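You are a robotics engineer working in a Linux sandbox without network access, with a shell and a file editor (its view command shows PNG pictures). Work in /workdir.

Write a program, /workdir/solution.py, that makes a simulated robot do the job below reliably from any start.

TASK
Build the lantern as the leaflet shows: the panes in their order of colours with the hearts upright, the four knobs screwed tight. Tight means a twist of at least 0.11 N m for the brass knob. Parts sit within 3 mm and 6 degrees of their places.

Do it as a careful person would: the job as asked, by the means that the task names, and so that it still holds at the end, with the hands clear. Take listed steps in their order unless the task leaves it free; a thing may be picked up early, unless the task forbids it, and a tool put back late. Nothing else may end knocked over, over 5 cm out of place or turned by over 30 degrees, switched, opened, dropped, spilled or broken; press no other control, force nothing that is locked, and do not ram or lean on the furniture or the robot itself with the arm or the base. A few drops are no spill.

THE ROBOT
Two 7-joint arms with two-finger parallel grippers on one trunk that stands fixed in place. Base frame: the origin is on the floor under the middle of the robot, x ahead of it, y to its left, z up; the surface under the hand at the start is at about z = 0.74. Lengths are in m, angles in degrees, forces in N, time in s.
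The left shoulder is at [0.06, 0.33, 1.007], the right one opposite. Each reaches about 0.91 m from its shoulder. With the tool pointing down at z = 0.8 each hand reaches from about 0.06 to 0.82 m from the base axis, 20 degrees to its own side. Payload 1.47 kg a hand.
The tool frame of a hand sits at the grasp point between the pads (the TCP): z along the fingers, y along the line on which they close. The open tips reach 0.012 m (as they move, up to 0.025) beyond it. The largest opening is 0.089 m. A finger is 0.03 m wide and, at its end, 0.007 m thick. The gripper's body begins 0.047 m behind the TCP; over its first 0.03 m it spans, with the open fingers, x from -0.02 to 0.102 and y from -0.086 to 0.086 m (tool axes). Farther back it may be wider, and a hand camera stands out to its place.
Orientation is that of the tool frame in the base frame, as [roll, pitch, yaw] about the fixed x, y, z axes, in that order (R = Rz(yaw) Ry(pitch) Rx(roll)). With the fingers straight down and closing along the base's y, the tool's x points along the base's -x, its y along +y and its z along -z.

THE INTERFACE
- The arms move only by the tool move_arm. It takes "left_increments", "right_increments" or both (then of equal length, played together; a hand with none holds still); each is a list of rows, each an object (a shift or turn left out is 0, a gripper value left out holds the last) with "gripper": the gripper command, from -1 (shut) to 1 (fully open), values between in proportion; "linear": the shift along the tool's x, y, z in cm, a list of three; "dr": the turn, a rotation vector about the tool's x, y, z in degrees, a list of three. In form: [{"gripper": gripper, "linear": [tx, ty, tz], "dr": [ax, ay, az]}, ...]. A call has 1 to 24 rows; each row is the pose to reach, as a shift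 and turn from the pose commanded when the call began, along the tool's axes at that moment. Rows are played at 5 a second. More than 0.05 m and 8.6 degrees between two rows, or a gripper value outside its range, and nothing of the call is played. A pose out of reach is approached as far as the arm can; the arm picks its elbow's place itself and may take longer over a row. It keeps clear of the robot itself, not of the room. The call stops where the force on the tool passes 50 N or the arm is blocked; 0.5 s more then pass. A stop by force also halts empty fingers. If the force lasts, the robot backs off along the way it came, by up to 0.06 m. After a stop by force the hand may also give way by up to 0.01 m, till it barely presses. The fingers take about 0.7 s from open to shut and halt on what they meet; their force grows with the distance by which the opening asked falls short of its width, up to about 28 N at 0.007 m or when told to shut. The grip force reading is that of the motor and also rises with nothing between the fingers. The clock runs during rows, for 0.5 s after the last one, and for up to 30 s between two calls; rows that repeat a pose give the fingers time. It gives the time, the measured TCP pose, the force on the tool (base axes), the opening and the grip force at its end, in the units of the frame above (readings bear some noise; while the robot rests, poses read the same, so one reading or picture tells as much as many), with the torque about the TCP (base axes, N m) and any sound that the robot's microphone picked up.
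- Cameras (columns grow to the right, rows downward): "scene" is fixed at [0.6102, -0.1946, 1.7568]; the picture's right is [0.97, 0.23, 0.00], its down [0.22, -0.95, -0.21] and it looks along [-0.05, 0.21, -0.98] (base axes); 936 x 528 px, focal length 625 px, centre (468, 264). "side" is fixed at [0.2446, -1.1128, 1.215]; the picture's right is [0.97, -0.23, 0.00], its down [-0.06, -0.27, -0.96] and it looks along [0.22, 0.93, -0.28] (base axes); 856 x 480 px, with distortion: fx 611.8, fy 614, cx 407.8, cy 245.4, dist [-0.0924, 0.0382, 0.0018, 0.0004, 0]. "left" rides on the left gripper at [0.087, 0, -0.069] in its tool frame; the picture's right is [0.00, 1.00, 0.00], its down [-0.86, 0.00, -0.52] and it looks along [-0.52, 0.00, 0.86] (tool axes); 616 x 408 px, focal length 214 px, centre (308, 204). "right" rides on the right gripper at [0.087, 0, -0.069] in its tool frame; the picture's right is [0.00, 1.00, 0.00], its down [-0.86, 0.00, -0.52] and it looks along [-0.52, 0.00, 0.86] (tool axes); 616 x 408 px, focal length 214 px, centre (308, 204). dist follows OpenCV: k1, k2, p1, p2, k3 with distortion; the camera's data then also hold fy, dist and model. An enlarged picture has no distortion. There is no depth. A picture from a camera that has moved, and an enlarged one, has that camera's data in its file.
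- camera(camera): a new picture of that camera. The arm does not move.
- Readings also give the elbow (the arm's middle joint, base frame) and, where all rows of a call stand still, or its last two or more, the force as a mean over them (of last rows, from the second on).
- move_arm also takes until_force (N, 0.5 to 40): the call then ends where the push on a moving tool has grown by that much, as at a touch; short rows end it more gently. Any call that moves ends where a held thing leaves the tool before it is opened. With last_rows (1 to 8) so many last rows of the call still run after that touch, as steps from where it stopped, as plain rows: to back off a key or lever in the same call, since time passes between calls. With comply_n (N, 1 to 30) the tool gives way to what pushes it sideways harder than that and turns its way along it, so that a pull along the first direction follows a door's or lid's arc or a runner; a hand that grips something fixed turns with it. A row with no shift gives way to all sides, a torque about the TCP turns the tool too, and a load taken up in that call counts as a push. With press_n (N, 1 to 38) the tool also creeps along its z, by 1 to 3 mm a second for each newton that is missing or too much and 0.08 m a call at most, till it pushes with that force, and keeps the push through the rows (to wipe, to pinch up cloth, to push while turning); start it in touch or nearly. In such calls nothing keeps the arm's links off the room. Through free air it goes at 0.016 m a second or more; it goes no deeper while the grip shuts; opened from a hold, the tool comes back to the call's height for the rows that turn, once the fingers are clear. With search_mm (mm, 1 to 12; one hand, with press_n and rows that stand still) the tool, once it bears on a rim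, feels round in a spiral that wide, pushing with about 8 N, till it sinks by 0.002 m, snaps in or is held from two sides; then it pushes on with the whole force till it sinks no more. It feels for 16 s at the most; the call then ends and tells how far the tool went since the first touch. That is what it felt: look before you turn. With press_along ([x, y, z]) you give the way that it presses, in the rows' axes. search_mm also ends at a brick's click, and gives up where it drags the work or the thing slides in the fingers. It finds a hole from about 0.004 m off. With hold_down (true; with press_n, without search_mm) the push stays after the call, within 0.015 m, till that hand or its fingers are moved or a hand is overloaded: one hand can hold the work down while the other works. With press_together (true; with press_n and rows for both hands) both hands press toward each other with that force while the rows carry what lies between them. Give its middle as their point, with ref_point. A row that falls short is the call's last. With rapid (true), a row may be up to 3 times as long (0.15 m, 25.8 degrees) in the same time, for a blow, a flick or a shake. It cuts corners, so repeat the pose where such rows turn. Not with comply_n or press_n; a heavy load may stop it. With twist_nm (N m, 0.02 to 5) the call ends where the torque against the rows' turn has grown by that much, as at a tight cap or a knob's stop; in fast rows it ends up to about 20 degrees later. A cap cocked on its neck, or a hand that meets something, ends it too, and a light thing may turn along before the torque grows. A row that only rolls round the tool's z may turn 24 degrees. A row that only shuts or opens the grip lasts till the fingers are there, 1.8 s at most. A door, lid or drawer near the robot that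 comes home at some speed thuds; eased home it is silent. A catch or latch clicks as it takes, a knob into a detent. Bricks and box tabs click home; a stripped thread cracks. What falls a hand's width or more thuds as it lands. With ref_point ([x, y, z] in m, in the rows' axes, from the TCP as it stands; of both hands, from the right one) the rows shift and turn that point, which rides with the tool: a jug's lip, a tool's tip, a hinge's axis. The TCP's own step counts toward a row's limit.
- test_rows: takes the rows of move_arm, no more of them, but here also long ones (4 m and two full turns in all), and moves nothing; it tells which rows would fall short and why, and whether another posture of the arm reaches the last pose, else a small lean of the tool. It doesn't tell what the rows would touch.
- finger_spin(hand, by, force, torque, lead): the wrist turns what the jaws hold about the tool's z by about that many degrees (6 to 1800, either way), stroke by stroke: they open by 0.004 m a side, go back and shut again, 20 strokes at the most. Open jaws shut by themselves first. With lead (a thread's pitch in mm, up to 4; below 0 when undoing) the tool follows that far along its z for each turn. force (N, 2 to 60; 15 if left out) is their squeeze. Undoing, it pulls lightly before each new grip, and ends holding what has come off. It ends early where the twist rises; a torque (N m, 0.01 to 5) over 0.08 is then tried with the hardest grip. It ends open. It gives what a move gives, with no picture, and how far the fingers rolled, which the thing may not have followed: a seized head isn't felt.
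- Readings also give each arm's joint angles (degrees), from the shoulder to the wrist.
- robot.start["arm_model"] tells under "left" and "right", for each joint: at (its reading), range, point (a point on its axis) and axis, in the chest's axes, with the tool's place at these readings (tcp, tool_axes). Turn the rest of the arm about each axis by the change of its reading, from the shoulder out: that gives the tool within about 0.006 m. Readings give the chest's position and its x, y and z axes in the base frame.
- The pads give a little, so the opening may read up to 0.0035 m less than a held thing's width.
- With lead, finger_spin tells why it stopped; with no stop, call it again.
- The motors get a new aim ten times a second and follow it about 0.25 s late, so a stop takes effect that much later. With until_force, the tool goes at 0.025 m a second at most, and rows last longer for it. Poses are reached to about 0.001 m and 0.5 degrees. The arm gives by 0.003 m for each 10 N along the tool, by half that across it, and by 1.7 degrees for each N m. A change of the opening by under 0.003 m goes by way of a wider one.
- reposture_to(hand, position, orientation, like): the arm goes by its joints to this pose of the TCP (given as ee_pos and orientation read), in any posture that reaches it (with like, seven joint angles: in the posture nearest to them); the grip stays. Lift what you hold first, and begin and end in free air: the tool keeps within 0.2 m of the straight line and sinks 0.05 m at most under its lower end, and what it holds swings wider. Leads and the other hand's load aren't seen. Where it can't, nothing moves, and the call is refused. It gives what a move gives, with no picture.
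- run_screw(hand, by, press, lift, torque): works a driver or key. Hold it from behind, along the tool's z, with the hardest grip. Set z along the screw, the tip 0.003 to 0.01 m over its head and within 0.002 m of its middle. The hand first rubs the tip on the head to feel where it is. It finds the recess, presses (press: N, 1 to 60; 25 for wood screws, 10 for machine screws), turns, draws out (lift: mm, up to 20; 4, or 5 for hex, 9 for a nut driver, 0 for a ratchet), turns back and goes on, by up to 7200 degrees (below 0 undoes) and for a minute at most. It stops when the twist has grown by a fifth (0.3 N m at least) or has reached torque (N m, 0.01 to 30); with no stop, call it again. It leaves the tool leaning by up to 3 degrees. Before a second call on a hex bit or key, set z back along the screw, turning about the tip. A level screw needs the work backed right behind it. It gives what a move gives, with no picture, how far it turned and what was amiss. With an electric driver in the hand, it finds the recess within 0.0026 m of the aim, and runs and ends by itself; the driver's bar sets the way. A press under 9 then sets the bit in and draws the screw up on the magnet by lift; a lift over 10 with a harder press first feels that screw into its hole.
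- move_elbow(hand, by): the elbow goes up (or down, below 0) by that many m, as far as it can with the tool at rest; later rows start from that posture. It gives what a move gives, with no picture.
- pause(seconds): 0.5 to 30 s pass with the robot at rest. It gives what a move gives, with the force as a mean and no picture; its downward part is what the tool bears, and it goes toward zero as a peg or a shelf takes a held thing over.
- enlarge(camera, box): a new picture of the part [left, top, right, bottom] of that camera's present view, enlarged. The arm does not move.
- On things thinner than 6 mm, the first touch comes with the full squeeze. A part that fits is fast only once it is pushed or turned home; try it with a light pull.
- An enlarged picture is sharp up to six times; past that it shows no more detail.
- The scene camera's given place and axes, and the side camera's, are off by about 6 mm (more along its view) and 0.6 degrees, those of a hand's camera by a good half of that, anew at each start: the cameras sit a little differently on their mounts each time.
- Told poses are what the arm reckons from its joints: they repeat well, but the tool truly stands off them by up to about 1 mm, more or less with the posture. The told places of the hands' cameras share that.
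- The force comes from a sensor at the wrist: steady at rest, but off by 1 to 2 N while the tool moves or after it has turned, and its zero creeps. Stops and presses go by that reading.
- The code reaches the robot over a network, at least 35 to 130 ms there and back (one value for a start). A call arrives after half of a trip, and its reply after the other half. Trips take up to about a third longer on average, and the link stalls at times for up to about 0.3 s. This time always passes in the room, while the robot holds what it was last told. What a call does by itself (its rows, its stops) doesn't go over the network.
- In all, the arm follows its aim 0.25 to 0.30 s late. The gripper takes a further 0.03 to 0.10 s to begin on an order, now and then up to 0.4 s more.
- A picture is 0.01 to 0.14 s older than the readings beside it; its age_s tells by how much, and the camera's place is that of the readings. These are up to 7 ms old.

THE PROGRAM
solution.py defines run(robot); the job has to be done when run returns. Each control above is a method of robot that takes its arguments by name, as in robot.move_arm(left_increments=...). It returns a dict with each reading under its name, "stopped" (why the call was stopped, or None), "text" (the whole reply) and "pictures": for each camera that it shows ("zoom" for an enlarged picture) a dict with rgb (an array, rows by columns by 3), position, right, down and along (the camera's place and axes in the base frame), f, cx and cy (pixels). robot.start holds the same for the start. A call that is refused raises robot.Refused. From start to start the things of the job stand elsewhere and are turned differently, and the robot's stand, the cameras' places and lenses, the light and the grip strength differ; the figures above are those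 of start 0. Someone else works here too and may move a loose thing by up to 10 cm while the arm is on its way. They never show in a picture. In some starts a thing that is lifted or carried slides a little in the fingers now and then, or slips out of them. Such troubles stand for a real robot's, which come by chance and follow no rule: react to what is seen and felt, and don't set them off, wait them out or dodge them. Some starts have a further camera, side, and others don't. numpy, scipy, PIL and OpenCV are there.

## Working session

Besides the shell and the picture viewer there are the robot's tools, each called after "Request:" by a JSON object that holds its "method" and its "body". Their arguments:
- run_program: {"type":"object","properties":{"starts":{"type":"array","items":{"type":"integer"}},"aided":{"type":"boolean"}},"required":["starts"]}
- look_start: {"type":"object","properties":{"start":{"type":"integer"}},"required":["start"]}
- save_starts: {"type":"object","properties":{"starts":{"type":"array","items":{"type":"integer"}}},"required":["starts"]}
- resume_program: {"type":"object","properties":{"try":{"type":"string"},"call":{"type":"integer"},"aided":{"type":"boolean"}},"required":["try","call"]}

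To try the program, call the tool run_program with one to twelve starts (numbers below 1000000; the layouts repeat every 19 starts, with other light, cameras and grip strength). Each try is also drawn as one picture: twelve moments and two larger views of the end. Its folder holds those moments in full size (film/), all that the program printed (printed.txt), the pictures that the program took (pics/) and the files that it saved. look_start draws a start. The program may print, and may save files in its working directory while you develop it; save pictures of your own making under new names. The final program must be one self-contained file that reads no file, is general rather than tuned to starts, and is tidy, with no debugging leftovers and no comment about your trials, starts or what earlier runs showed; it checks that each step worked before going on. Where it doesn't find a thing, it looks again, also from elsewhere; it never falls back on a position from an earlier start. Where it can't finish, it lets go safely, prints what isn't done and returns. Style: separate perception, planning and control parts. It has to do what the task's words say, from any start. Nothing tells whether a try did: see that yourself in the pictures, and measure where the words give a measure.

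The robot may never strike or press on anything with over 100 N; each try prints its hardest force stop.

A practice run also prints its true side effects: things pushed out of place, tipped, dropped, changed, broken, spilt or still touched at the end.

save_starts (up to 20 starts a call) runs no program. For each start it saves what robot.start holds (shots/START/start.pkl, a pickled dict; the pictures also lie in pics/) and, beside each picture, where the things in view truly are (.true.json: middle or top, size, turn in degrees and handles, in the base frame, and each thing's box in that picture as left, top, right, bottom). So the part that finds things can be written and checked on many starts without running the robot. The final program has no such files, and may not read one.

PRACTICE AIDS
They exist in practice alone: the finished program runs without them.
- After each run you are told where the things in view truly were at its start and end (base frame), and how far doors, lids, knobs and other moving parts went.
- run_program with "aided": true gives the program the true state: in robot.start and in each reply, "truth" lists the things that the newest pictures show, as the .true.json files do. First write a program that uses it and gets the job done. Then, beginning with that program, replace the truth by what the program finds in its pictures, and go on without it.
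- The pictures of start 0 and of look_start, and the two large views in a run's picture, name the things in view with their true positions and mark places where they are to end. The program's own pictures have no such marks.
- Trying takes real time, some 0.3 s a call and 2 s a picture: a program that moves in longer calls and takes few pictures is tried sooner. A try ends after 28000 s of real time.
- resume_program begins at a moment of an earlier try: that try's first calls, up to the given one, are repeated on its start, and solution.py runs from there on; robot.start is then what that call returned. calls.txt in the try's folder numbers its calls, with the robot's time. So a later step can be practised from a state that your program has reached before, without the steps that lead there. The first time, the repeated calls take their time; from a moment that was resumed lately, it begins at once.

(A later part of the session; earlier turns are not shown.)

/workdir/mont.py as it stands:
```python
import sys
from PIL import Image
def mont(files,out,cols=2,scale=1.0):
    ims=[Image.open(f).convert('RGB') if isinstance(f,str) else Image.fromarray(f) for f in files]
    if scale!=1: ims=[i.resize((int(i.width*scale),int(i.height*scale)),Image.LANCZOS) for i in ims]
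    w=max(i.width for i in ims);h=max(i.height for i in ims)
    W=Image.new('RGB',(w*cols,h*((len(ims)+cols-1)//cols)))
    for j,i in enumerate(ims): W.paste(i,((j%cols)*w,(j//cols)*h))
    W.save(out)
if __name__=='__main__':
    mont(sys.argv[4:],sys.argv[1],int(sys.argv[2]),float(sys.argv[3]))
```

Request:
{"method": "run_program", "body": {"starts": [380,381,382,383,384,385,386,387,388,389]}}

```text
start 380: the program ran to its end; ended at 867 s after 379 calls; force stops 0; side effects: none; picture: runs/022_start380/film.png
truly, at the start (base frame, m): lantern base middle [0.608, 0.011, 0.806], turned -8.0 degrees; grooved post middle [0.592, 0.199, 0.802], turned -91.0 degrees; grooved post middle [0.591, 0.139, 0.802], turned -1.0 degrees; grooved post middle [0.652, 0.198, 0.802], turned -91.0 degrees; grooved post middle [0.651, 0.138, 0.802], turned 179.0 degrees; red pane middle [0.584, -0.193, 0.799], turned -78.0 degrees; yellow pane middle [0.496, -0.212, 0.799], turned -78.0 degrees; blue pane middle [0.628, -0.183, 0.799], turned -78.0 degrees; green pane middle [0.54, -0.202, 0.799], turned -78.0 degrees; battery tea light middle [0.477, 0.088, 0.759], turned -135.0 degrees; roof frame middle [0.684, 0.335, 0.764], turned -91.0 degrees; brass knob middle [0.499, -0.086, 0.753], turned -174.0 degrees; brass knob middle [0.698, -0.232, 0.753], turned 38.0 degrees; brass knob middle [0.666, -0.279, 0.753], turned 137.0 degrees; brass knob middle [0.68, -0.151, 0.753], turned -11.0 degrees; pane rack middle [0.562, -0.198, 0.754], turned -78.0 degrees
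truly, at the end (base frame, m): lantern base middle [0.573, 0.011, 0.806], turned -8.0 degrees; grooved post middle [0.522, -0.027, 0.808], turned -8.0 degrees; grooved post middle [0.535, 0.062, 0.808], turned -98.0 degrees; grooved post middle [0.624, 0.05, 0.808], turned 172.0 degrees; grooved post middle [0.612, -0.04, 0.811], turned 82.0 degrees; red pane middle [0.584, -0.193, 0.799], turned -78.0 degrees; yellow pane middle [0.496, -0.212, 0.799], turned -78.0 degrees; blue pane middle [0.628, -0.183, 0.799], turned -78.0 degrees; green pane middle [0.54, -0.202, 0.799], turned -78.0 degrees; battery tea light middle [0.573, 0.012, 0.777], turned -177.0 degrees; roof frame middle [0.684, 0.335, 0.764], turned -91.0 degrees; brass knob middle [0.499, -0.086, 0.753], turned -174.0 degrees; brass knob middle [0.731, -0.271, 0.753], turned 28.0 degrees; brass knob middle [0.55, -0.291, 0.753], turned 140.0 degrees; brass knob middle [0.521, 0.13, 0.753], turned 24.0 degrees
Trouble: the blue pane is not where it was seen.
Trouble: the blue pane is not where it was seen.
Trouble: the blue pane is not where it was seen.
Trouble: the knob has moved.
Trouble: no hand can bring the blue pane to its place.
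Trouble: no hand can bring the blue pane to its place.
Trouble: no hand can bring the blue pane to its place.
Trouble: no hand can bring the blue pane to its place.
Giving up: Trouble('no hand can bring the blue pane to its place')
Not done: the blue pane is not in place, the green pane is not in place, the yellow pane is not in place, the red pane is not in place, the roof frame is not in place, the back left knob is not in place, the back right knob is not in place, the front right knob is not in place, the front left knob is not in place.

start 381: the program ran to its end; ended at 1261 s after 576 calls; force stops 0; side effects: none; picture: runs/022_start381/film.png
truly, at the start (base frame, m): lantern base middle [0.634, 0.072, 0.806], turned -100.0 degrees; grooved post middle [0.624, 0.282, 0.802], turned -93.0 degrees; grooved post middle [0.62, 0.222, 0.802], turned -3.0 degrees; grooved post middle [0.684, 0.278, 0.802], turned -93.0 degrees; grooved post middle [0.68, 0.218, 0.802], turned 177.0 degrees; red pane middle [0.647, -0.135, 0.799], turned -89.0 degrees; yellow pane middle [0.557, -0.136, 0.799], turned -89.0 degrees; blue pane middle [0.692, -0.134, 0.799], turned -89.0 degrees; green pane middle [0.602, -0.135, 0.799], turned -89.0 degrees; battery tea light middle [0.518, 0.112, 0.759], turned -8.0 degrees; roof frame middle [0.647, 0.41, 0.764], turned -99.0 degrees; brass knob middle [0.578, -0.251, 0.753], turned 159.0 degrees; brass knob middle [0.63, -0.065, 0.753], turned 10.0 degrees; brass knob middle [0.691, -0.055, 0.753], turned 156.0 degrees; brass knob middle [0.691, -0.211, 0.753], turned 27.0 degrees
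truly, at the end (base frame, m): lantern base middle [0.544, 0.053, 0.806], turned -103.0 degrees; grooved post middle [0.511, 0.107, 0.808], turned -100.0 degrees; grooved post middle [0.598, 0.087, 0.808], turned 167.0 degrees; grooved post middle [0.49, 0.018, 0.808], turned -13.0 degrees; grooved post middle [0.578, -0.001, 0.808], turned 78.0 degrees; red pane middle [0.501, 0.063, 0.807], turned -104.0 degrees; yellow pane middle [0.534, 0.009, 0.807], turned -13.0 degrees; blue pane middle [0.588, 0.043, 0.807], turned -103.0 degrees; green pane middle [0.555, 0.097, 0.807], turned -13.0 degrees; battery tea light middle [0.545, 0.053, 0.777], turned 2.0 degrees; roof frame middle [0.545, 0.052, 0.862], turned -103.0 degrees; brass knob middle [0.49, 0.019, 0.879], turned -1.0 degrees; brass knob middle [0.598, 0.087, 0.879], turned 157.0 degrees; brass knob middle [0.51, 0.107, 0.879], turned 37.0 degrees; brass knob middle [0.578, -0.001, 0.879], turned -97.0 degrees
The lantern is built and its four knobs are tight.

start 382: the program ran to its end; ended at 1623 s after 579 calls; force stops 0; side effects: none; picture: runs/022_start382/film.png
truly, at the start (base frame, m): lantern base middle [0.567, 0.075, 0.806], turned 112.0 degrees; grooved post middle [0.575, 0.274, 0.802], turned -87.0 degrees; grooved post middle [0.578, 0.214, 0.802], turned 3.0 degrees; grooved post middle [0.635, 0.277, 0.802], turned -87.0 degrees; grooved post middle [0.638, 0.217, 0.802], turned -177.0 degrees; red pane middle [0.567, -0.11, 0.799], turned -90.0 degrees; yellow pane middle [0.477, -0.11, 0.799], turned -90.0 degrees; blue pane middle [0.613, -0.11, 0.799], turned -90.0 degrees; green pane middle [0.523, -0.11, 0.799], turned -90.0 degrees; battery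 tea light middle [0.48, 0.202, 0.759], turned 124.0 degrees; roof frame middle [0.655, 0.393, 0.764], turned -84.0 degrees; brass knob middle [0.644, -0.034, 0.753], turned -145.0 degrees; brass knob middle [0.505, -0.213, 0.753], turned 28.0 degrees; brass knob middle [0.618, -0.177, 0.753], turned -87.0 degrees; brass knob middle [0.562, -0.226, 0.753], turned 98.0 degrees; pane rack middle [0.545, -0.11, 0.754], turned -90.0 degrees
truly, at the end (base frame, m): lantern base middle [0.549, 0.055, 0.806], turned 111.0 degrees; grooved post middle [0.525, -0.004, 0.808], turned 21.0 degrees; grooved post middle [0.491, 0.08, 0.808], turned -67.0 degrees; grooved post middle [0.575, 0.113, 0.808], turned -159.0 degrees; grooved post middle [0.608, 0.029, 0.808], turned 111.0 degrees; red pane middle [0.508, 0.038, 0.807], turned -68.0 degrees; yellow pane middle [0.567, 0.012, 0.807], turned -159.0 degrees; blue pane middle [0.592, 0.071, 0.807], turned -68.0 degrees; green pane middle [0.534, 0.096, 0.807], turned -159.0 degrees; battery tea light middle [0.55, 0.054, 0.777], turned 100.0 degrees; roof frame middle [0.55, 0.055, 0.862], turned -159.0 degrees; brass knob middle [0.491, 0.08, 0.879], turned -121.0 degrees; brass knob middle [0.575, 0.113, 0.879], turned 53.0 degrees; brass knob middle [0.524, -0.003, 0.879], turned 98.0 degrees; brass knob middle [0.608, 0.029, 0.879], turned -22.0 degrees
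Trouble: the knob has moved.
Trouble: the knob is not where it was seen.
The lantern is built and its four knobs are tight.

start 383: the program ran to its end; ended at 1515 s after 649 calls; force stops 0; side effects: none; picture: runs/022_start383/film.png
truly, at the start (base frame, m): lantern base middle [0.595, 0.024, 0.806], turned -90.0 degrees; grooved post middle [0.553, 0.217, 0.802], turned -79.0 degrees; grooved post middle [0.565, 0.158, 0.802], turned 11.0 degrees; grooved post middle [0.612, 0.229, 0.802], turned -79.0 degrees; grooved post middle [0.624, 0.17, 0.802], turned -169.0 degrees; red pane middle [0.61, -0.142, 0.799], turned -93.0 degrees; yellow pane middle [0.52, -0.137, 0.799], turned -93.0 degrees; blue pane middle [0.655, -0.145, 0.799], turned -93.0 degrees; green pane middle [0.565, -0.14, 0.799], turned -93.0 degrees; battery tea light middle [0.458, 0.166, 0.759], turned 118.0 degrees; roof frame middle [0.54, 0.346, 0.764], turned -69.0 degrees; brass knob middle [0.637, -0.07, 0.753], turned 141.0 degrees; brass knob middle [0.468, -0.175, 0.753], turned -54.0 degrees; brass knob middle [0.47, -0.023, 0.753], turned 100.0 degrees; brass knob middle [0.617, -0.285, 0.753], turned 74.0 degrees; pane rack middle [0.588, -0.141, 0.754], turned -93.0 degrees
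truly, at the end (base frame, m): lantern base middle [0.573, 0.015, 0.806], turned -89.0 degrees; grooved post middle [0.529, -0.031, 0.808], turned 1.0 degrees; grooved post middle [0.527, 0.059, 0.808], turned -90.0 degrees; grooved post middle [0.617, 0.06, 0.808], turned -178.0 degrees; grooved post middle [0.619, -0.03, 0.808], turned 91.0 degrees; red pane middle [0.528, 0.013, 0.807], turned -88.0 degrees; yellow pane middle [0.575, -0.031, 0.807], turned 1.0 degrees; blue pane middle [0.618, 0.015, 0.807], turned -89.0 degrees; green pane middle [0.572, 0.06, 0.807], turned 1.0 degrees; battery tea light middle [0.573, 0.014, 0.777], turned 120.0 degrees; roof frame middle [0.574, 0.014, 0.862], turned -89.0 degrees; brass knob middle [0.527, 0.059, 0.879], turned -56.0 degrees; brass knob middle [0.617, 0.061, 0.879], turned -114.0 degrees; brass knob middle [0.529, -0.031, 0.879], turned -85.0 degrees; brass knob middle [0.619, -0.029, 0.879], turned -24.0 degrees; roof rest middle [0.54, 0.346, 0.75], turned -69.0 degrees
Trouble: the fingers shut to 0 mm instead of 22.
Trouble: the robot refused finger_spin: the controller broke the call off; the robot may have moved.
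The lantern is built and its four knobs are tight.

start 384: the program ran to its end; ended at 1600 s after 713 calls; force stops 0; side effects: none; picture: runs/022_start384/film.png
truly, at the start (base frame, m): lantern base middle [0.599, 0.047, 0.806], turned -82.0 degrees; grooved post middle [0.587, 0.249, 0.802], turned -115.0 degrees; grooved post middle [0.561, 0.194, 0.802], turned -25.0 degrees; grooved post middle [0.641, 0.223, 0.802], turned -115.0 degrees; grooved post middle [0.616, 0.169, 0.802], turned 155.0 degrees; red pane middle [0.612, -0.151, 0.799], turned -88.0 degrees; yellow pane middle [0.522, -0.154, 0.799], turned -88.0 degrees; blue pane middle [0.657, -0.149, 0.799], turned -88.0 degrees; green pane middle [0.567, -0.152, 0.799], turned -88.0 degrees; battery tea light middle [0.454, 0.081, 0.759], turned -142.0 degrees; roof frame middle [0.543, 0.376, 0.764], turned -99.0 degrees; brass knob middle [0.473, 0.026, 0.753], turned -5.0 degrees; brass knob middle [0.464, -0.234, 0.753], turned 30.0 degrees; brass knob middle [0.63, -0.244, 0.753], turned -125.0 degrees; brass knob middle [0.508, -0.082, 0.753], turned -160.0 degrees; post stand middle [0.601, 0.209, 0.757], turned -115.0 degrees
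truly, at the end (base frame, m): lantern base middle [0.573, 0.024, 0.806], turned -84.0 degrees; grooved post middle [0.613, 0.074, 0.808], turned -174.0 degrees; grooved post middle [0.524, 0.064, 0.808], turned -81.0 degrees; grooved post middle [0.623, -0.017, 0.808], turned 95.0 degrees; grooved post middle [0.532, -0.025, 0.808], turned 6.0 degrees; red pane middle [0.529, 0.02, 0.807], turned -85.0 degrees; yellow pane middle [0.578, -0.021, 0.807], turned 5.0 degrees; blue pane middle [0.618, 0.029, 0.807], turned -84.0 degrees; green pane middle [0.569, 0.07, 0.807], turned 6.0 degrees; battery tea light middle [0.573, 0.025, 0.777], turned 176.0 degrees; roof frame middle [0.573, 0.024, 0.862], turned -174.0 degrees; brass knob middle [0.524, 0.065, 0.879], turned 96.0 degrees; brass knob middle [0.622, -0.016, 0.879], turned -5.0 degrees; brass knob middle [0.613, 0.073, 0.879], turned 81.0 degrees; brass knob middle [0.532, -0.025, 0.879], turned 81.0 degrees; roof rest middle [0.543, 0.376, 0.75], turned -99.0 degrees
Trouble: the knob slipped out of the fingers.
Trouble: the knob has moved.
Trouble: the knob is not where it was seen.
Trouble: the knob slipped out of the fingers.
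Trouble: the knob slipped out of the fingers.
The lantern is built and its four knobs are tight.

start 385: the program ran to its end; ended at 1939 s after 813 calls; force stops 0; side effects: none; picture: runs/022_start385/film.png
truly, at the start (base frame, m): lantern base middle [0.659, -0.027, 0.806], turned -89.0 degrees; grooved post middle [0.592, 0.139, 0.802], turned -55.0 degrees; grooved post middle [0.626, 0.09, 0.802], turned 35.0 degrees; grooved post middle [0.641, 0.173, 0.802], turned -55.0 degrees; grooved post middle [0.675, 0.124, 0.802], turned -145.0 degrees; red pane middle [0.658, -0.173, 0.799], turned -77.0 degrees; yellow pane middle [0.571, -0.193, 0.799], turned -77.0 degrees; blue pane middle [0.702, -0.162, 0.799], turned -77.0 degrees; green pane middle [0.615, -0.183, 0.799], turned -77.0 degrees; battery tea light middle [0.521, 0.184, 0.759], turned -18.0 degrees; roof frame middle [0.677, 0.35, 0.764], turned -91.0 degrees; brass knob middle [0.52, -0.27, 0.753], turned 116.0 degrees; brass knob middle [0.515, -0.148, 0.753], turned -115.0 degrees; brass knob middle [0.721, -0.313, 0.753], turned -143.0 degrees; brass knob middle [0.539, -0.038, 0.753], turned 160.0 degrees; pane rack middle [0.636, -0.178, 0.754], turned -77.0 degrees
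truly, at the end (base frame, m): lantern base middle [0.553, -0.021, 0.806], turned -90.0 degrees; grooved post middle [0.508, 0.024, 0.808], turned -89.0 degrees; grooved post middle [0.599, 0.024, 0.808], turned -180.0 degrees; grooved post middle [0.508, -0.066, 0.808], turned 0.0 degrees; grooved post middle [0.598, -0.066, 0.808], turned 90.0 degrees; red pane middle [0.509, -0.022, 0.807], turned -90.0 degrees; yellow pane middle [0.554, -0.066, 0.807], turned 0.0 degrees; blue pane middle [0.598, -0.021, 0.807], turned -90.0 degrees; green pane middle [0.554, 0.024, 0.807], turned 0.0 degrees; battery tea light middle [0.554, -0.021, 0.777], turned -25.0 degrees; roof frame middle [0.554, -0.021, 0.862], turned -90.0 degrees; brass knob middle [0.598, -0.066, 0.879], turned 20.0 degrees; brass knob middle [0.508, -0.066, 0.879], turned 38.0 degrees; brass knob middle [0.598, 0.024, 0.879], turned 155.0 degrees; brass knob middle [0.508, 0.024, 0.879], turned -128.0 degrees
Trouble: the knob slipped out of the fingers.
Trouble: the knob has moved.
Trouble: the back right post doesn't sit in its place.
Trouble: the roof frame slipped out of the fingers.
Trouble: the knob slipped out of the fingers.
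Trouble: the knob slipped out of the fingers.
The lantern is built and its four knobs are tight.

start 386: the program ran to its end; ended at 1345 s after 586 calls; force stops 0; side effects: none; picture: runs/022_start386/film.png
truly, at the start (base frame, m): lantern base middle [0.636, 0.036, 0.806], turned 47.0 degrees; grooved post middle [0.631, 0.226, 0.802], turned -92.0 degrees; grooved post middle [0.629, 0.166, 0.802], turned -2.0 degrees; grooved post middle [0.691, 0.224, 0.802], turned -92.0 degrees; grooved post middle [0.689, 0.164, 0.802], turned 178.0 degrees; red pane middle [0.6, -0.179, 0.799], turned -94.0 degrees; yellow pane middle [0.51, -0.172, 0.799], turned -94.0 degrees; blue pane middle [0.645, -0.183, 0.799], turned -94.0 degrees; green pane middle [0.555, -0.176, 0.799], turned -94.0 degrees; battery tea light middle [0.502, 0.26, 0.759], turned 174.0 degrees; roof frame middle [0.619, 0.355, 0.764], turned -100.0 degrees; brass knob middle [0.646, -0.111, 0.753], turned 144.0 degrees; brass knob middle [0.664, -0.265, 0.753], turned -24.0 degrees; brass knob middle [0.503, 0.006, 0.753], turned -100.0 degrees; brass knob middle [0.595, -0.295, 0.753], turned -132.0 degrees; pane rack middle [0.577, -0.177, 0.754], turned -94.0 degrees
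truly, at the end (base frame, m): lantern base middle [0.583, 0.013, 0.806], turned 44.0 degrees; grooved post middle [0.582, -0.051, 0.808], turned 44.0 degrees; grooved post middle [0.647, 0.012, 0.808], turned 134.0 degrees; grooved post middle [0.52, 0.015, 0.808], turned -46.0 degrees; grooved post middle [0.585, 0.077, 0.808], turned -136.0 degrees; red pane middle [0.553, 0.046, 0.807], turned 43.0 degrees; yellow pane middle [0.551, -0.018, 0.807], turned -47.0 degrees; blue pane middle [0.614, -0.019, 0.807], turned -136.0 degrees; green pane middle [0.617, 0.044, 0.807], turned -46.0 degrees; battery tea light middle [0.584, 0.013, 0.777], turned 172.0 degrees; roof frame middle [0.584, 0.014, 0.862], turned -136.0 degrees; brass knob middle [0.52, 0.015, 0.879], turned -25.0 degrees; brass knob middle [0.582, -0.05, 0.879], turned -153.0 degrees; brass knob middle [0.585, 0.077, 0.879], turned -41.0 degrees; brass knob middle [0.647, 0.012, 0.879], turned 41.0 degrees
The lantern is built and its four knobs are tight.

start 387: the program ran to its end; ended at 1391 s after 605 calls; force stops 0; side effects: none; picture: runs/022_start387/film.png
truly, at the start (base frame, m): lantern base middle [0.607, 0.076, 0.806], turned -90.0 degrees; grooved post middle [0.452, 0.267, 0.802], turned -84.0 degrees; grooved post middle [0.459, 0.207, 0.802], turned 6.0 degrees; grooved post middle [0.512, 0.273, 0.802], turned -84.0 degrees; grooved post middle [0.518, 0.214, 0.802], turned -174.0 degrees; red pane middle [0.569, -0.108, 0.799], turned -93.0 degrees; yellow pane middle [0.48, -0.104, 0.799], turned -93.0 degrees; blue pane middle [0.614, -0.11, 0.799], turned -93.0 degrees; green pane middle [0.524, -0.106, 0.799], turned -93.0 degrees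; battery tea light middle [0.49, 0.095, 0.759], turned 35.0 degrees; roof frame middle [0.504, 0.405, 0.764], turned -90.0 degrees; brass knob middle [0.547, -0.229, 0.753], turned 79.0 degrees; brass knob middle [0.75, -0.252, 0.753], turned -124.0 degrees; brass knob middle [0.552, -0.021, 0.753], turned -60.0 degrees; brass knob middle [0.498, -0.006, 0.753], turned -132.0 degrees; post stand middle [0.485, 0.24, 0.757], turned -84.0 degrees
truly, at the end (base frame, m): lantern base middle [0.508, 0.101, 0.806], turned -92.0 degrees; grooved post middle [0.552, 0.054, 0.808], turned 90.0 degrees; grooved post middle [0.462, 0.057, 0.808], turned -2.0 degrees; grooved post middle [0.555, 0.145, 0.808], turned 178.0 degrees; grooved post middle [0.465, 0.147, 0.808], turned -91.0 degrees; red pane middle [0.464, 0.102, 0.807], turned -92.0 degrees; yellow pane middle [0.507, 0.055, 0.807], turned -2.0 degrees; blue pane middle [0.553, 0.1, 0.807], turned -92.0 degrees; green pane middle [0.509, 0.146, 0.807], turned 179.0 degrees; battery tea light middle [0.508, 0.102, 0.777], turned 59.0 degrees; roof frame middle [0.508, 0.101, 0.862], turned -92.0 degrees; brass knob middle [0.554, 0.145, 0.879], turned -100.0 degrees; brass knob middle [0.552, 0.055, 0.879], turned 111.0 degrees; brass knob middle [0.462, 0.058, 0.879], turned 111.0 degrees; brass knob middle [0.464, 0.148, 0.879], turned 21.0 degrees; roof rest middle [0.504, 0.405, 0.75], turned -90.0 degrees
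The lantern is built and its four knobs are tight.

start 388: the program ran to its end; ended at 1267 s after 561 calls; force stops 0; side effects: none; picture: runs/022_start388/film.png
truly, at the start (base frame, m): lantern base middle [0.571, -0.08, 0.806], turned 30.0 degrees; grooved post middle [0.51, 0.177, 0.802], turned -84.0 degrees; grooved post middle [0.516, 0.117, 0.802], turned 6.0 degrees; grooved post middle [0.57, 0.183, 0.802], turned -84.0 degrees; grooved post middle [0.576, 0.123, 0.802], turned -174.0 degrees; red pane middle [0.549, -0.226, 0.799], turned -87.0 degrees; yellow pane middle [0.459, -0.23, 0.799], turned -87.0 degrees; blue pane middle [0.594, -0.224, 0.799], turned -87.0 degrees; green pane middle [0.504, -0.228, 0.799], turned -87.0 degrees; battery tea light middle [0.429, 0.107, 0.759], turned -20.0 degrees; roof frame middle [0.532, 0.298, 0.764], turned -74.0 degrees; brass knob middle [0.541, -0.308, 0.753], turned -89.0 degrees; brass knob middle [0.496, -0.314, 0.753], turned -41.0 degrees; brass knob middle [0.508, -0.37, 0.753], turned 112.0 degrees; brass knob middle [0.681, -0.349, 0.753], turned -174.0 degrees; pane rack middle [0.527, -0.227, 0.754], turned -87.0 degrees
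truly, at the end (base frame, m): lantern base middle [0.535, -0.052, 0.806], turned 28.0 degrees; grooved post middle [0.517, -0.113, 0.808], turned 29.0 degrees; grooved post middle [0.474, -0.034, 0.808], turned -63.0 degrees; grooved post middle [0.553, 0.009, 0.808], turned -154.0 degrees; grooved post middle [0.597, -0.071, 0.808], turned 118.0 degrees; red pane middle [0.496, -0.074, 0.807], turned -61.0 degrees; yellow pane middle [0.558, -0.092, 0.807], turned -152.0 degrees; blue pane middle [0.575, -0.031, 0.807], turned -61.0 degrees; green pane middle [0.513, -0.013, 0.807], turned 29.0 degrees; battery tea light middle [0.536, -0.053, 0.777], turned -5.0 degrees; roof frame middle [0.536, -0.052, 0.862], turned -151.0 degrees; brass knob middle [0.474, -0.033, 0.879], turned 123.0 degrees; brass knob middle [0.516, -0.113, 0.879], turned 145.0 degrees; brass knob middle [0.596, -0.071, 0.879], turned -71.0 degrees; brass knob middle [0.554, 0.009, 0.879], turned 14.0 degrees; roof rest middle [0.532, 0.298, 0.75], turned -74.0 degrees
Trouble: the knob has moved.
Trouble: the knob is not where it was seen.
The lantern is built and its four knobs are tight.

start 389: the program ran to its end; ended at 1357 s after 602 calls; force stops 0; side effects: none; picture: runs/022_start389/film.png
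truly, at the start (base frame, m): lantern base middle [0.557, 0.078, 0.806], turned -78.0 degrees; grooved post middle [0.512, 0.275, 0.802], turned -82.0 degrees; grooved post middle [0.52, 0.215, 0.802], turned 8.0 degrees; grooved post middle [0.572, 0.283, 0.802], turned -82.0 degrees; grooved post middle [0.58, 0.223, 0.802], turned -172.0 degrees; red pane middle [0.551, -0.129, 0.799], turned -83.0 degrees; yellow pane middle [0.461, -0.139, 0.799], turned -83.0 degrees; blue pane middle [0.596, -0.123, 0.799], turned -83.0 degrees; green pane middle [0.506, -0.134, 0.799], turned -83.0 degrees; battery tea light middle [0.445, 0.188, 0.759], turned 105.0 degrees; roof frame middle [0.538, 0.401, 0.764], turned -87.0 degrees; brass knob middle [0.569, -0.034, 0.753], turned 35.0 degrees; brass knob middle [0.548, -0.244, 0.753], turned 115.0 degrees; brass knob middle [0.451, -0.046, 0.753], turned -116.0 degrees; brass knob middle [0.649, -0.152, 0.753], turned -78.0 degrees; post stand middle [0.546, 0.249, 0.757], turned -82.0 degrees
truly, at the end (base frame, m): lantern base middle [0.53, 0.072, 0.806], turned -78.0 degrees; grooved post middle [0.496, 0.019, 0.808], turned 12.0 degrees; grooved post middle [0.478, 0.106, 0.808], turned -80.0 degrees; grooved post middle [0.566, 0.126, 0.808], turned -168.0 degrees; grooved post middle [0.585, 0.038, 0.808], turned 102.0 degrees; red pane middle [0.487, 0.062, 0.807], turned -78.0 degrees; yellow pane middle [0.541, 0.028, 0.807], turned 12.0 degrees; blue pane middle [0.575, 0.082, 0.807], turned -78.0 degrees; green pane middle [0.522, 0.116, 0.807], turned -167.0 degrees; battery tea light middle [0.529, 0.072, 0.777], turned 131.0 degrees; roof frame middle [0.531, 0.072, 0.862], turned -168.0 degrees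; brass knob middle [0.477, 0.107, 0.879], turned -164.0 degrees; brass knob middle [0.584, 0.038, 0.879], turned 45.0 degrees; brass knob middle [0.565, 0.126, 0.879], turned 29.0 degrees; brass knob middle [0.496, 0.019, 0.879], turned 68.0 degrees; roof rest middle [0.538, 0.401, 0.75], turned -87.0 degrees
Trouble: the knob has moved.
Trouble: the knob is not where it was seen.
The lantern is built and its four knobs are tight.
```

```bash
cd /workdir && grep -v -e '  settle' -e '  feel' runs/022_start380/log.txt | cut -c1-330 | sed -n '1,200p' | awk 'NR<12 || /pane|TROUBLE|sits|post_turn/' | head -70
```

```text
  14 #6 ===== get_ready
  40 #24 calib [0.70 -0.14 7.38|0.07 -0.03 0.14] base [607.5 11.8 740.0|-0.0 0.0 -8.1] 0.92
  69 #36 calib [2.32 -2.58 -2.78|-0.06 0.02 -0.03] base [607.9 11.0 740.0|-0.0 0.0 -7.8] 0.92
  69 #36 calib [-0.18 -8.64 1.36|0.07 0.08 -0.01] base [607.9 11.0 740.0|-0.0 0.0 -7.8] 0.97
  69 #36 stock roof  684 337 1.00; post 652 199 0.95; post 592 200 0.95; post 590 140 0.95; post 650 139 0.95; blue  625 -173 0.58; green 540 -202 0.69; yello 495 -211 0.86; red p 584 -192 0.70; knob 680 -150 1.00; knob 666 -279 1.00; knob 698 -232 1.00; knob 499 -86 1.00; tea l 477 88 0.96
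  69 #36 ===== slide_lantern
  69 #36 slide [572.9 11.0 740.0|-0.0 0.0 -7.8] []
  87 #38 lantern v010 [0.18 -0.27 0.12|0.04 -0.03 0.03] 0.95
 100 #46 lantern v011 [-0.07 0.23 -0.07|0.05 -0.03 -0.03] 0.96
 100 #46 ===== install back left post
 104 #48 refind v012 post [651.7 198.2 750.5|-0.1 -0.3 -91.4] 0.93 [ 0.1 -0.4 -1.5]
 142 #66 sits True v015 [ 0.2  1.  -0.9] 0.98
 176 #81 TROUBLE the post slipped out of the fingers
 181 #85 sits True v019 [1.5 0.5 1.4] 0.78
 228 #104 sits True v023 [-0.7  0.1 -0.8] 0.99
 270 #124 sits True v027 [-0.9  0.2 -0.6] 0.96
 306 #140 sits True v031 [-0.1  0.2 -0.6] 1.00
 306 #140 ===== install blue pane
 321 #149 pin_down v032 v033 blue pane [625.4 -172.6 750.0|-0.0 0.0 102.3] 0.58 -> None None
 321 #149 TROUBLE the blue pane is not where it was seen
 336 #163 seek True v034 blue pane [638.2 -240.7 787.3|87.6 19.1 -79.1] 0.00
 362 #167 post_turn v035 -0.3 []
 362 #167 post_turn v035 0.5 []
 362 #167 post_turn v035 -0.3 []
 362 #167 post_turn v035 0.1 []
 378 #176 pin_down v036 v037 blue pane [638.2 -240.7 787.3|87.6 19.1 -79.1] 0.00 -> None None
 378 #176 TROUBLE the blue pane is not where it was seen
 392 #190 seek True v038 blue pane [628.9 -202.6 748.6|0.5 1.9 102.0] 0.00
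 421 #194 post_turn v039 -0.3 []
 421 #194 post_turn v039 0.6 []
 421 #194 post_turn v039 -0.5 []
 421 #194 post_turn v039 0.3 []
 437 #203 pin_down v040 v041 blue pane [628.9 -202.6 748.6|0.5 1.9 102.0] 0.00 -> None None
 437 #203 TROUBLE the blue pane is not where it was seen
 450 #217 seek True v042 blue pane [628.4 -195.1 788.6|87.2 19.3 -78.9] 0.00
 478 #221 post_turn v043 -0.2 []
 478 #221 post_turn v043 0.7 []
 478 #221 post_turn v043 -0.6 []
 478 #221 post_turn v043 0.2 []
 486 #225 pin_down v044 v045 blue pane [628.4 -195.1 788.6|87.2 19.3 -78.9] 0.00 -> blue pane [640.9 -242.9 809.8|-87.9 -19.4 102.4] 0.74 tilt 90
 510 #234 TROUBLE the knob has moved
 518 #248 seek True v048 blue pane [628.4 -195.0 788.6|87.3 19.3 -79.0] 0.00
 547 #252 post_turn v049 -0.4 []
 547 #252 post_turn v049 0.6 []
 547 #252 post_turn v049 -0.6 []
 547 #252 post_turn v049 0.3 []
 555 #256 pin_down v050 v051 blue pane [628.4 -195.0 788.6|87.3 19.3 -79.0] 0.00 -> blue pane [627.4 -184.1 848.3|0.7 0.3 102.1] 0.72 tilt 179
 671 #306 TROUBLE no hand can bring the blue pane to its place
 679 #320 seek True v061 blue pane [628.7 -196.4 788.4|-86.7 -19.0 103.7] 0.00
 711 #324 post_turn v062 -0.2 []
 711 #324 post_turn v062 0.5 []
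 711 #324 post_turn v062 -0.4 []
 711 #324 post_turn v062 0.2 []
 719 #328 pin_down v063 v064 blue pane [628.7 -196.4 788.4|-86.7 -19.0 103.7] 0.00 -> blue pane [640.7 -243.0 810.0|-87.8 -19.3 102.3] 0.73 tilt 90
 719 #328 TROUBLE no hand can bring the blue pane to its place
 740 #342 seek True v065 blue pane [628.7 -196.3 788.5|-86.8 -19.0 103.8] 0.00
 773 #346 post_turn v066 -0.4 []
 773 #346 post_turn v066 0.6 []
 773 #346 post_turn v066 -0.4 []
 773 #346 post_turn v066 0.2 []
 781 #350 pin_down v067 v068 blue pane [628.7 -196.3 788.5|-86.8 -19.0 103.8] 0.00 -> blue pane [627.6 -183.7 848.7|0.7 0.3 102.1] 0.71 tilt 179
 781 #350 TROUBLE no hand can bring the blue pane to its place
 802 #364 seek True v069 blue pane [628.3 -194.7 788.5|86.7 19.2 -78.9] 0.00
 836 #368 post_turn v070 -0.2 []
 836 #368 post_turn v070 0.6 []
 836 #368 post_turn v070 -0.4 []
 836 #368 post_turn v070 0.1 []
 844 #372 pin_down v071 v072 blue pane [628.3 -194.7 788.5|86.7 19.2 -78.9] 0.00 -> blue pane [640.6 -242.8 809.9|-87.8 -19.4 102.4] 0.74 tilt 90
 844 #372 TROUBLE no hand can bring the blue pane to its place
```

```bash
cd /workdir && ls runs/022_start381 | grep -v -e '^v[0-9]' -e '^state'; grep -n -B12 -A14 'refused' runs/022_start383/log.txt | cut -c1-220; grep -n -B14 -A10 "doesn't sit" runs/022_start385/log.txt | cut -c1-220
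```

```text
calls.txt
film
film.png
log.txt
pics
printed.txt
solution.py
views.pkl
289-1226 #549 steady left [571.3 77.1 892.2|-55.0 -0.8 90.8] [ 0.2  0.  -0.2] F [-2.7  1.4  7.6]
290-1235 #553 lantern v091 [0.13 -1.18 -0.06|-0.04 0.00 0.15] 0.00 0.15 0.00 0.00 0.00 0.75 0.00 0.00 0.00 0.00 0.99 0.54 0.61 0.36 0.46
291-1235 #553 sits True v091 [-0.6  0.8  0.1] 0.96
292-1241 #556   settle [ 0.2 -0.4  0. ]
293-1244 #557   feel False off [ 0.1 -0.4 -0.7] F [-0.3 -0.1  0.3] w 38.0
294-1252 #561 roll False 327 -> j7 -147 j3 54 [617.6 -27.5 896.2] F [3.  1.6 0.7]
295-1265 #566 roll False 316 -> j7 -148 j3 55 [618.2 -28.  896. ] F [ 1.8 -1.9  0.8]
296-1276 #570 roll False 315 -> j7 -148 j3 54 [617.9 -28.4 896.3] F [ 0.7 -3.8  0.4]
297-1288 #574 roll False 316 -> j7 -148 j3 55 [617.6 -28.5 896.4] F [ 1.6 -2.6  0.2]
298-1299 #578 roll False 315 -> j7 -148 j3 54 [617.9 -28.5 896.4] F [-0.2 -3.1  1.4]
299-1311 #583 STOP stopped in row 16 (right hand): the torque grew by the amount asked; the commanded pose is now the measured one
300-1312 #584 roll True 315 -> j7 -126 j3 51 [618.8 -27.5 895.9] F [ 1.8 -1.8  0.6]
301:1312 #584 TROUBLE the robot refused finger_spin: the controller broke the call off; the robot may have moved
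302-1357 #589 lantern v092 [0.70 -0.67 -0.63|0.11 -0.01 -0.03] 0.26 0.25 0.44 0.35 0.00 0.38 0.00 0.00 0.00 0.00 0.95 0.73 0.28 0.46 0.47
303-1357 #589 sits True v092 [-0.9  0.1 -2.3] 0.92
304-1362 #591   settle [ 0.1 -0.2  0.1]
305-1364 #592   feel False off [ 0.5 -0.4  0. ] F [0.1 0.  0.2] w 37.6
306-1368 #595 STOP stopped in row 3 (right hand): the torque grew by the amount asked; the commanded pose is now the measured one
307-1369 #596 roll True 318 -> j7 145 j3 43 [618.9 -28.5 896.4] F [ 0.3 -2.1  2.9]
308-1381 #597 STOP the twist at the wrist rose to the torque asked for
309-1381 #597 spin True 0.2 None [618.7 -28.6 896.5] j7 136
310-1381 #597 tight, helper [-0.1 -0.2  0.7]
311-1384 #600 lantern v093 [0.81 -1.66 0.04|-0.03 0.02 -0.10] 0.00 0.10 0.00 0.00 0.00 0.77 0.00 0.00 0.00 0.00 0.99 0.48 0.61 0.33 0.40
312-1384 #600 sits True v093 [-0.6  0.9  0.1] 0.96
313-1384 #600 ===== tighten front right knob
314-1388 #602 lantern v094 [-0.45 0.84 0.37|0.13 0.13 0.23] 0.98 0.00 0.00 0.92 0.66 0.00 0.00 0.00 0.00 0.00 0.90 0.00 0.92 0.54 0.50
315-1388 #602 sits True v094 [-0.9  0.7  0.5] 0.94
46- 251 #126 lantern v024 [0.03 0.04 0.40|0.15 0.06 -0.00] 0.97 0.97
47- 251 #126 sits True v024 [ 0.3 -0.2 -0.3] 0.95
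48- 251 #126 ===== install back right post
49- 256 #128 refind v025 post [591.4 138.6 751.2|0.0 -0.0 -55.2] 0.97 [-0.8 -0.9 -0.8]
50- 262 #131   settle [0.2 0.3 0.1]
51- 266 #132   feel False off [ 0.3 -0.1  0.4] F [ 0.  -0.1  0.2] w 38.1
52- 269 #134 took right post [591.5 139.0 751.9|-0.0 -0.0 -55.3] 0.00 cost 2.4 w 20.1 j3 15
53- 275 #135 SOUND thud
54- 276 #136 STOP stopped in row 3 (right hand): the held thing left the tool; the commanded pose is now the measured one
55- 278 #137 TROUBLE the post slipped out of the fingers
56- 283 #141 lantern v027 [0.04 0.09 0.28|0.18 -0.01 -0.11] 0.95 0.85 0.06
57- 283 #141 sits False v027 [ 0.5 -1.7 -0. ] 0.07
58- 292 #144 lantern v028 [-0.02 -0.03 0.29|-0.00 0.05 0.06] 0.87 0.74 0.08
59- 292 #144 sits False v028 [0.8 1.  0. ] 0.08
60: 292 #144 TROUBLE the back right post doesn't sit in its place
61- 301 #158 lantern v029 [1.17 -0.29 -0.21|0.06 -0.03 0.27] 0.94 0.93
62- 301 #158 stock roof  677 350 1.00; post 655 -147 0.62; blue  703 -162 0.75; green 615 -182 0.79; yello 572 -193 0.85; red p 659 -172 0.73; knob 531 90 1.00; knob 723 -313 0.99; knob 521 -270 0.98; knob 516 -148 0.69;
63- 301 #158 seek True v029 post [491.4 -134.1 750.2|-41.3 67.8 138.4] 0.00 post [677.5 123.7 746.8|0.0 0.0 125.1] 0.00 post [644.3 173.1 743.1|0.1 0.2 124.5] 0.00
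64- 341 #164 pin_down v030 v031 post [491.4 -134.1 750.2|-41.3 67.8 138.4] 0.00 -> post [489.6 -132.9 752.4|-41.0 67.0 -40.3] 0.99 tilt 79
65- 370 #168 pin_down v032 v033 post [677.5 123.7 746.8|0.0 0.0 125.1] 0.00 -> post [675.0 124.0 752.2|-0.0 -0.0 -145.6] 0.89 tilt 0
66- 405 #177 pin_down v034 v035 post [644.3 173.1 743.1|0.1 0.2 124.5] 0.00 -> post [641.7 174.0 751.8|0.0 -0.1 -55.3] 1.00 tilt 0
67- 435 #181   settle [ 0.4 -0.1 -0.6]
68- 438 #182   feel False off [-0.  -0.1 -0.4] F [-0.2 -0.2  0. ] w 29.1
69- 442 #184 took left post [491.0 -133.3 752.4|-41.5 66.6 -41.4] 0.00 cost 10.4 w 20.1 j3 5
70- 449 #187 inhand v037 d [ 0.3  0.  -0.4] [ 0.  -0.4 -0.1] 0.99
```

```bash
cd /workdir && cat dev/common.py; python3 - <<'E'
import cv2,numpy as np
d='runs/022_start380/'
a=cv2.imread(d+'v034.png'); print(a.shape)
ims=[cv2.resize(cv2.imread(d+f'v{n:03d}.png'),(700,464)) for n in (32,33,40,19)]
cv2.imwrite('v/a.png',np.vstack([np.hstack(ims[:2]),np.hstack(ims[2:])]))
cv2.imwrite('v/b.png',cv2.resize(a,None,fx=.7,fy=.7))
E
```

```text
import sys,glob,pickle,time
sys.path.insert(0,'/workdir')
from mont import mont
for _f in sorted(glob.glob('/workdir/src/*.py')): exec(compile(open(_f).read(),_f,'exec'))
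np.set_printoptions(precision=2,suppress=True,linewidth=200)
SH={'lantern base':BASE,'grooved post':POST,'roof frame':ROOF,'brass knob':KNOB,'battery tea light':LIGHT,**{c+' pane':s for c,s in PANES.items()}}
def truth_things(tr): return [Thing(SH[t['name']],upright(*t['centre'][:2],t['foot_top_z'][0],t['yaw'])) for t in tr if t['name'] in SH]
def loadrun(d):
    o=pickle.load(open(d+'/out.pkl','rb'))
    for k,v in o.items():
        if k not in('truth','start'): v['rgb']=cv2.imread(f'{d}/{k}.png')[...,::-1].copy()
    return o
def V_(P,white=None,change=np.eye(4)): return View(P,told_pose(P)@change,white,[Thing(gripper_shape(P["opening"]),P["tool"])] if "tool" in P else [])
def mosaic(o):
    P=dict(o['scene']); P['rgb']=np.vstack([np.hstack([o[f't{i}{j}']['rgb'] for i in range(3)]) for j in range(3)]); P['f']*=3; P['cx']*=3; P['cy']*=3; return P
def draw(view,things,others=(),im=None):
    im=view.rgb.copy() if im is None else im
    for t in things:
        for u in Outline(view,t,[*things,*others]).pixels: cv2.circle(im,tuple(int(a) for a in np.round(u*16)),10,(0,255,255),-1,cv2.LINE_AA,4)
    return im
def err(t,T):
    c=[u for u in T if u.shape is t.shape]
    if not c: return None
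    u=min(c,key=lambda u:apart(u.pose,t.pose)); return np.r_[(t.pose-u.pose)[:3,3]*1000,wrap(yaw_of(t.pose)-yaw_of(u.pose),t.shape.symmetry or 1e-9)].round(1)
import json
def truth_bench(s):
    T={}
    for f in glob.glob(f'shots/{s}/pics/*.true.json'):
        d=json.load(open(f)); d=d if isinstance(d,list) else d['things']
        for t in d: T[(t['name'],tuple(t['centre']))]=t
    A=truth_things(T.values()); b=Bench(); b.base=[t for t in A if t.shape is BASE][0]; b.base=turned_like(b.base,np.eye(4)); b.loose=[t for t in A if t.shape is not BASE]
    PP=[t for t in A if t.shape is POST]; r=[t for t in A if t.shape is ROOF][0]
    b.holders=[Thing(STAND,upright(*np.mean([x.pose[:2,3] for x in PP],0),.74,yaw_of(PP[0].pose))),rack_under([t for t in A if 'pane' in t.shape.name]),Thing(REST,at_height(r.pose,.74))]
    return b
ALL={s.name:s for s in [BASE,POST,ROOF,KNOB,LIGHT,LEAFLET,STAND,RACK,REST,*PANES.values()]}
_VC={}
def lv(run,name):
    """view, things, record"""
    d=sorted(glob.glob(f'/workdir/runs/{run}*'))[0]
    if d not in _VC: _VC[d]=pickle.load(open(d+'/views.pkl','rb'))
    if isinstance(name,int): name='v%03d'%name
    r=_VC[d][name]; f=glob.glob(f'{d}/{name}.*')[0]
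    P=dict(r['picture'],rgb=cv2.imread(f)[...,::-1].copy())
    v=View(P,r['pose'],r['white'],[Thing(gripper_shape(r['opening']+PAD_GIVE),r['tool'])] if r['side'] else [])
    v.cache['name']=name
    return v,[Thing(ALL[n],p) for n,p in r['things']],r
def lantern_of(T,r):
    i=[t.shape for t in T].index(BASE); return T[i:i+r['nl']]
def show(ims,cols=2,scale=1,out='v/a.png'):
    fs=[]
    for i,im in enumerate(ims):
        f=f'/tmp/s{i}.png'; cv2.imwrite(f,im[...,::-1]); fs.append(f)
    mont(fs,out,cols,scale)
def crop(v,T,t,k=3,m=12):
    px=v.project(t.corners); lo=np.clip(px.min(0)-m,0,None).astype(int); hi=np.minimum(px.max(0)+m,v.size).astype(int)
    im=cv2.resize(v.rgb,None,fx=k,fy=k,interpolation=cv2.INTER_CUBIC); im=(255*(im/255.)**.6).astype(np.uint8)
    for u in Outline(v,t,T,6).pixels: cv2.circle(im,tuple(int(a) for a in np.round(((u+.5)*k-.5)*16)),14,(0,255,255),-1,cv2.LINE_AA,4)
    return im[lo[1]*k:hi[1]*k,lo[0]*k:hi[0]*k]
(1584, 1782, 3)
```

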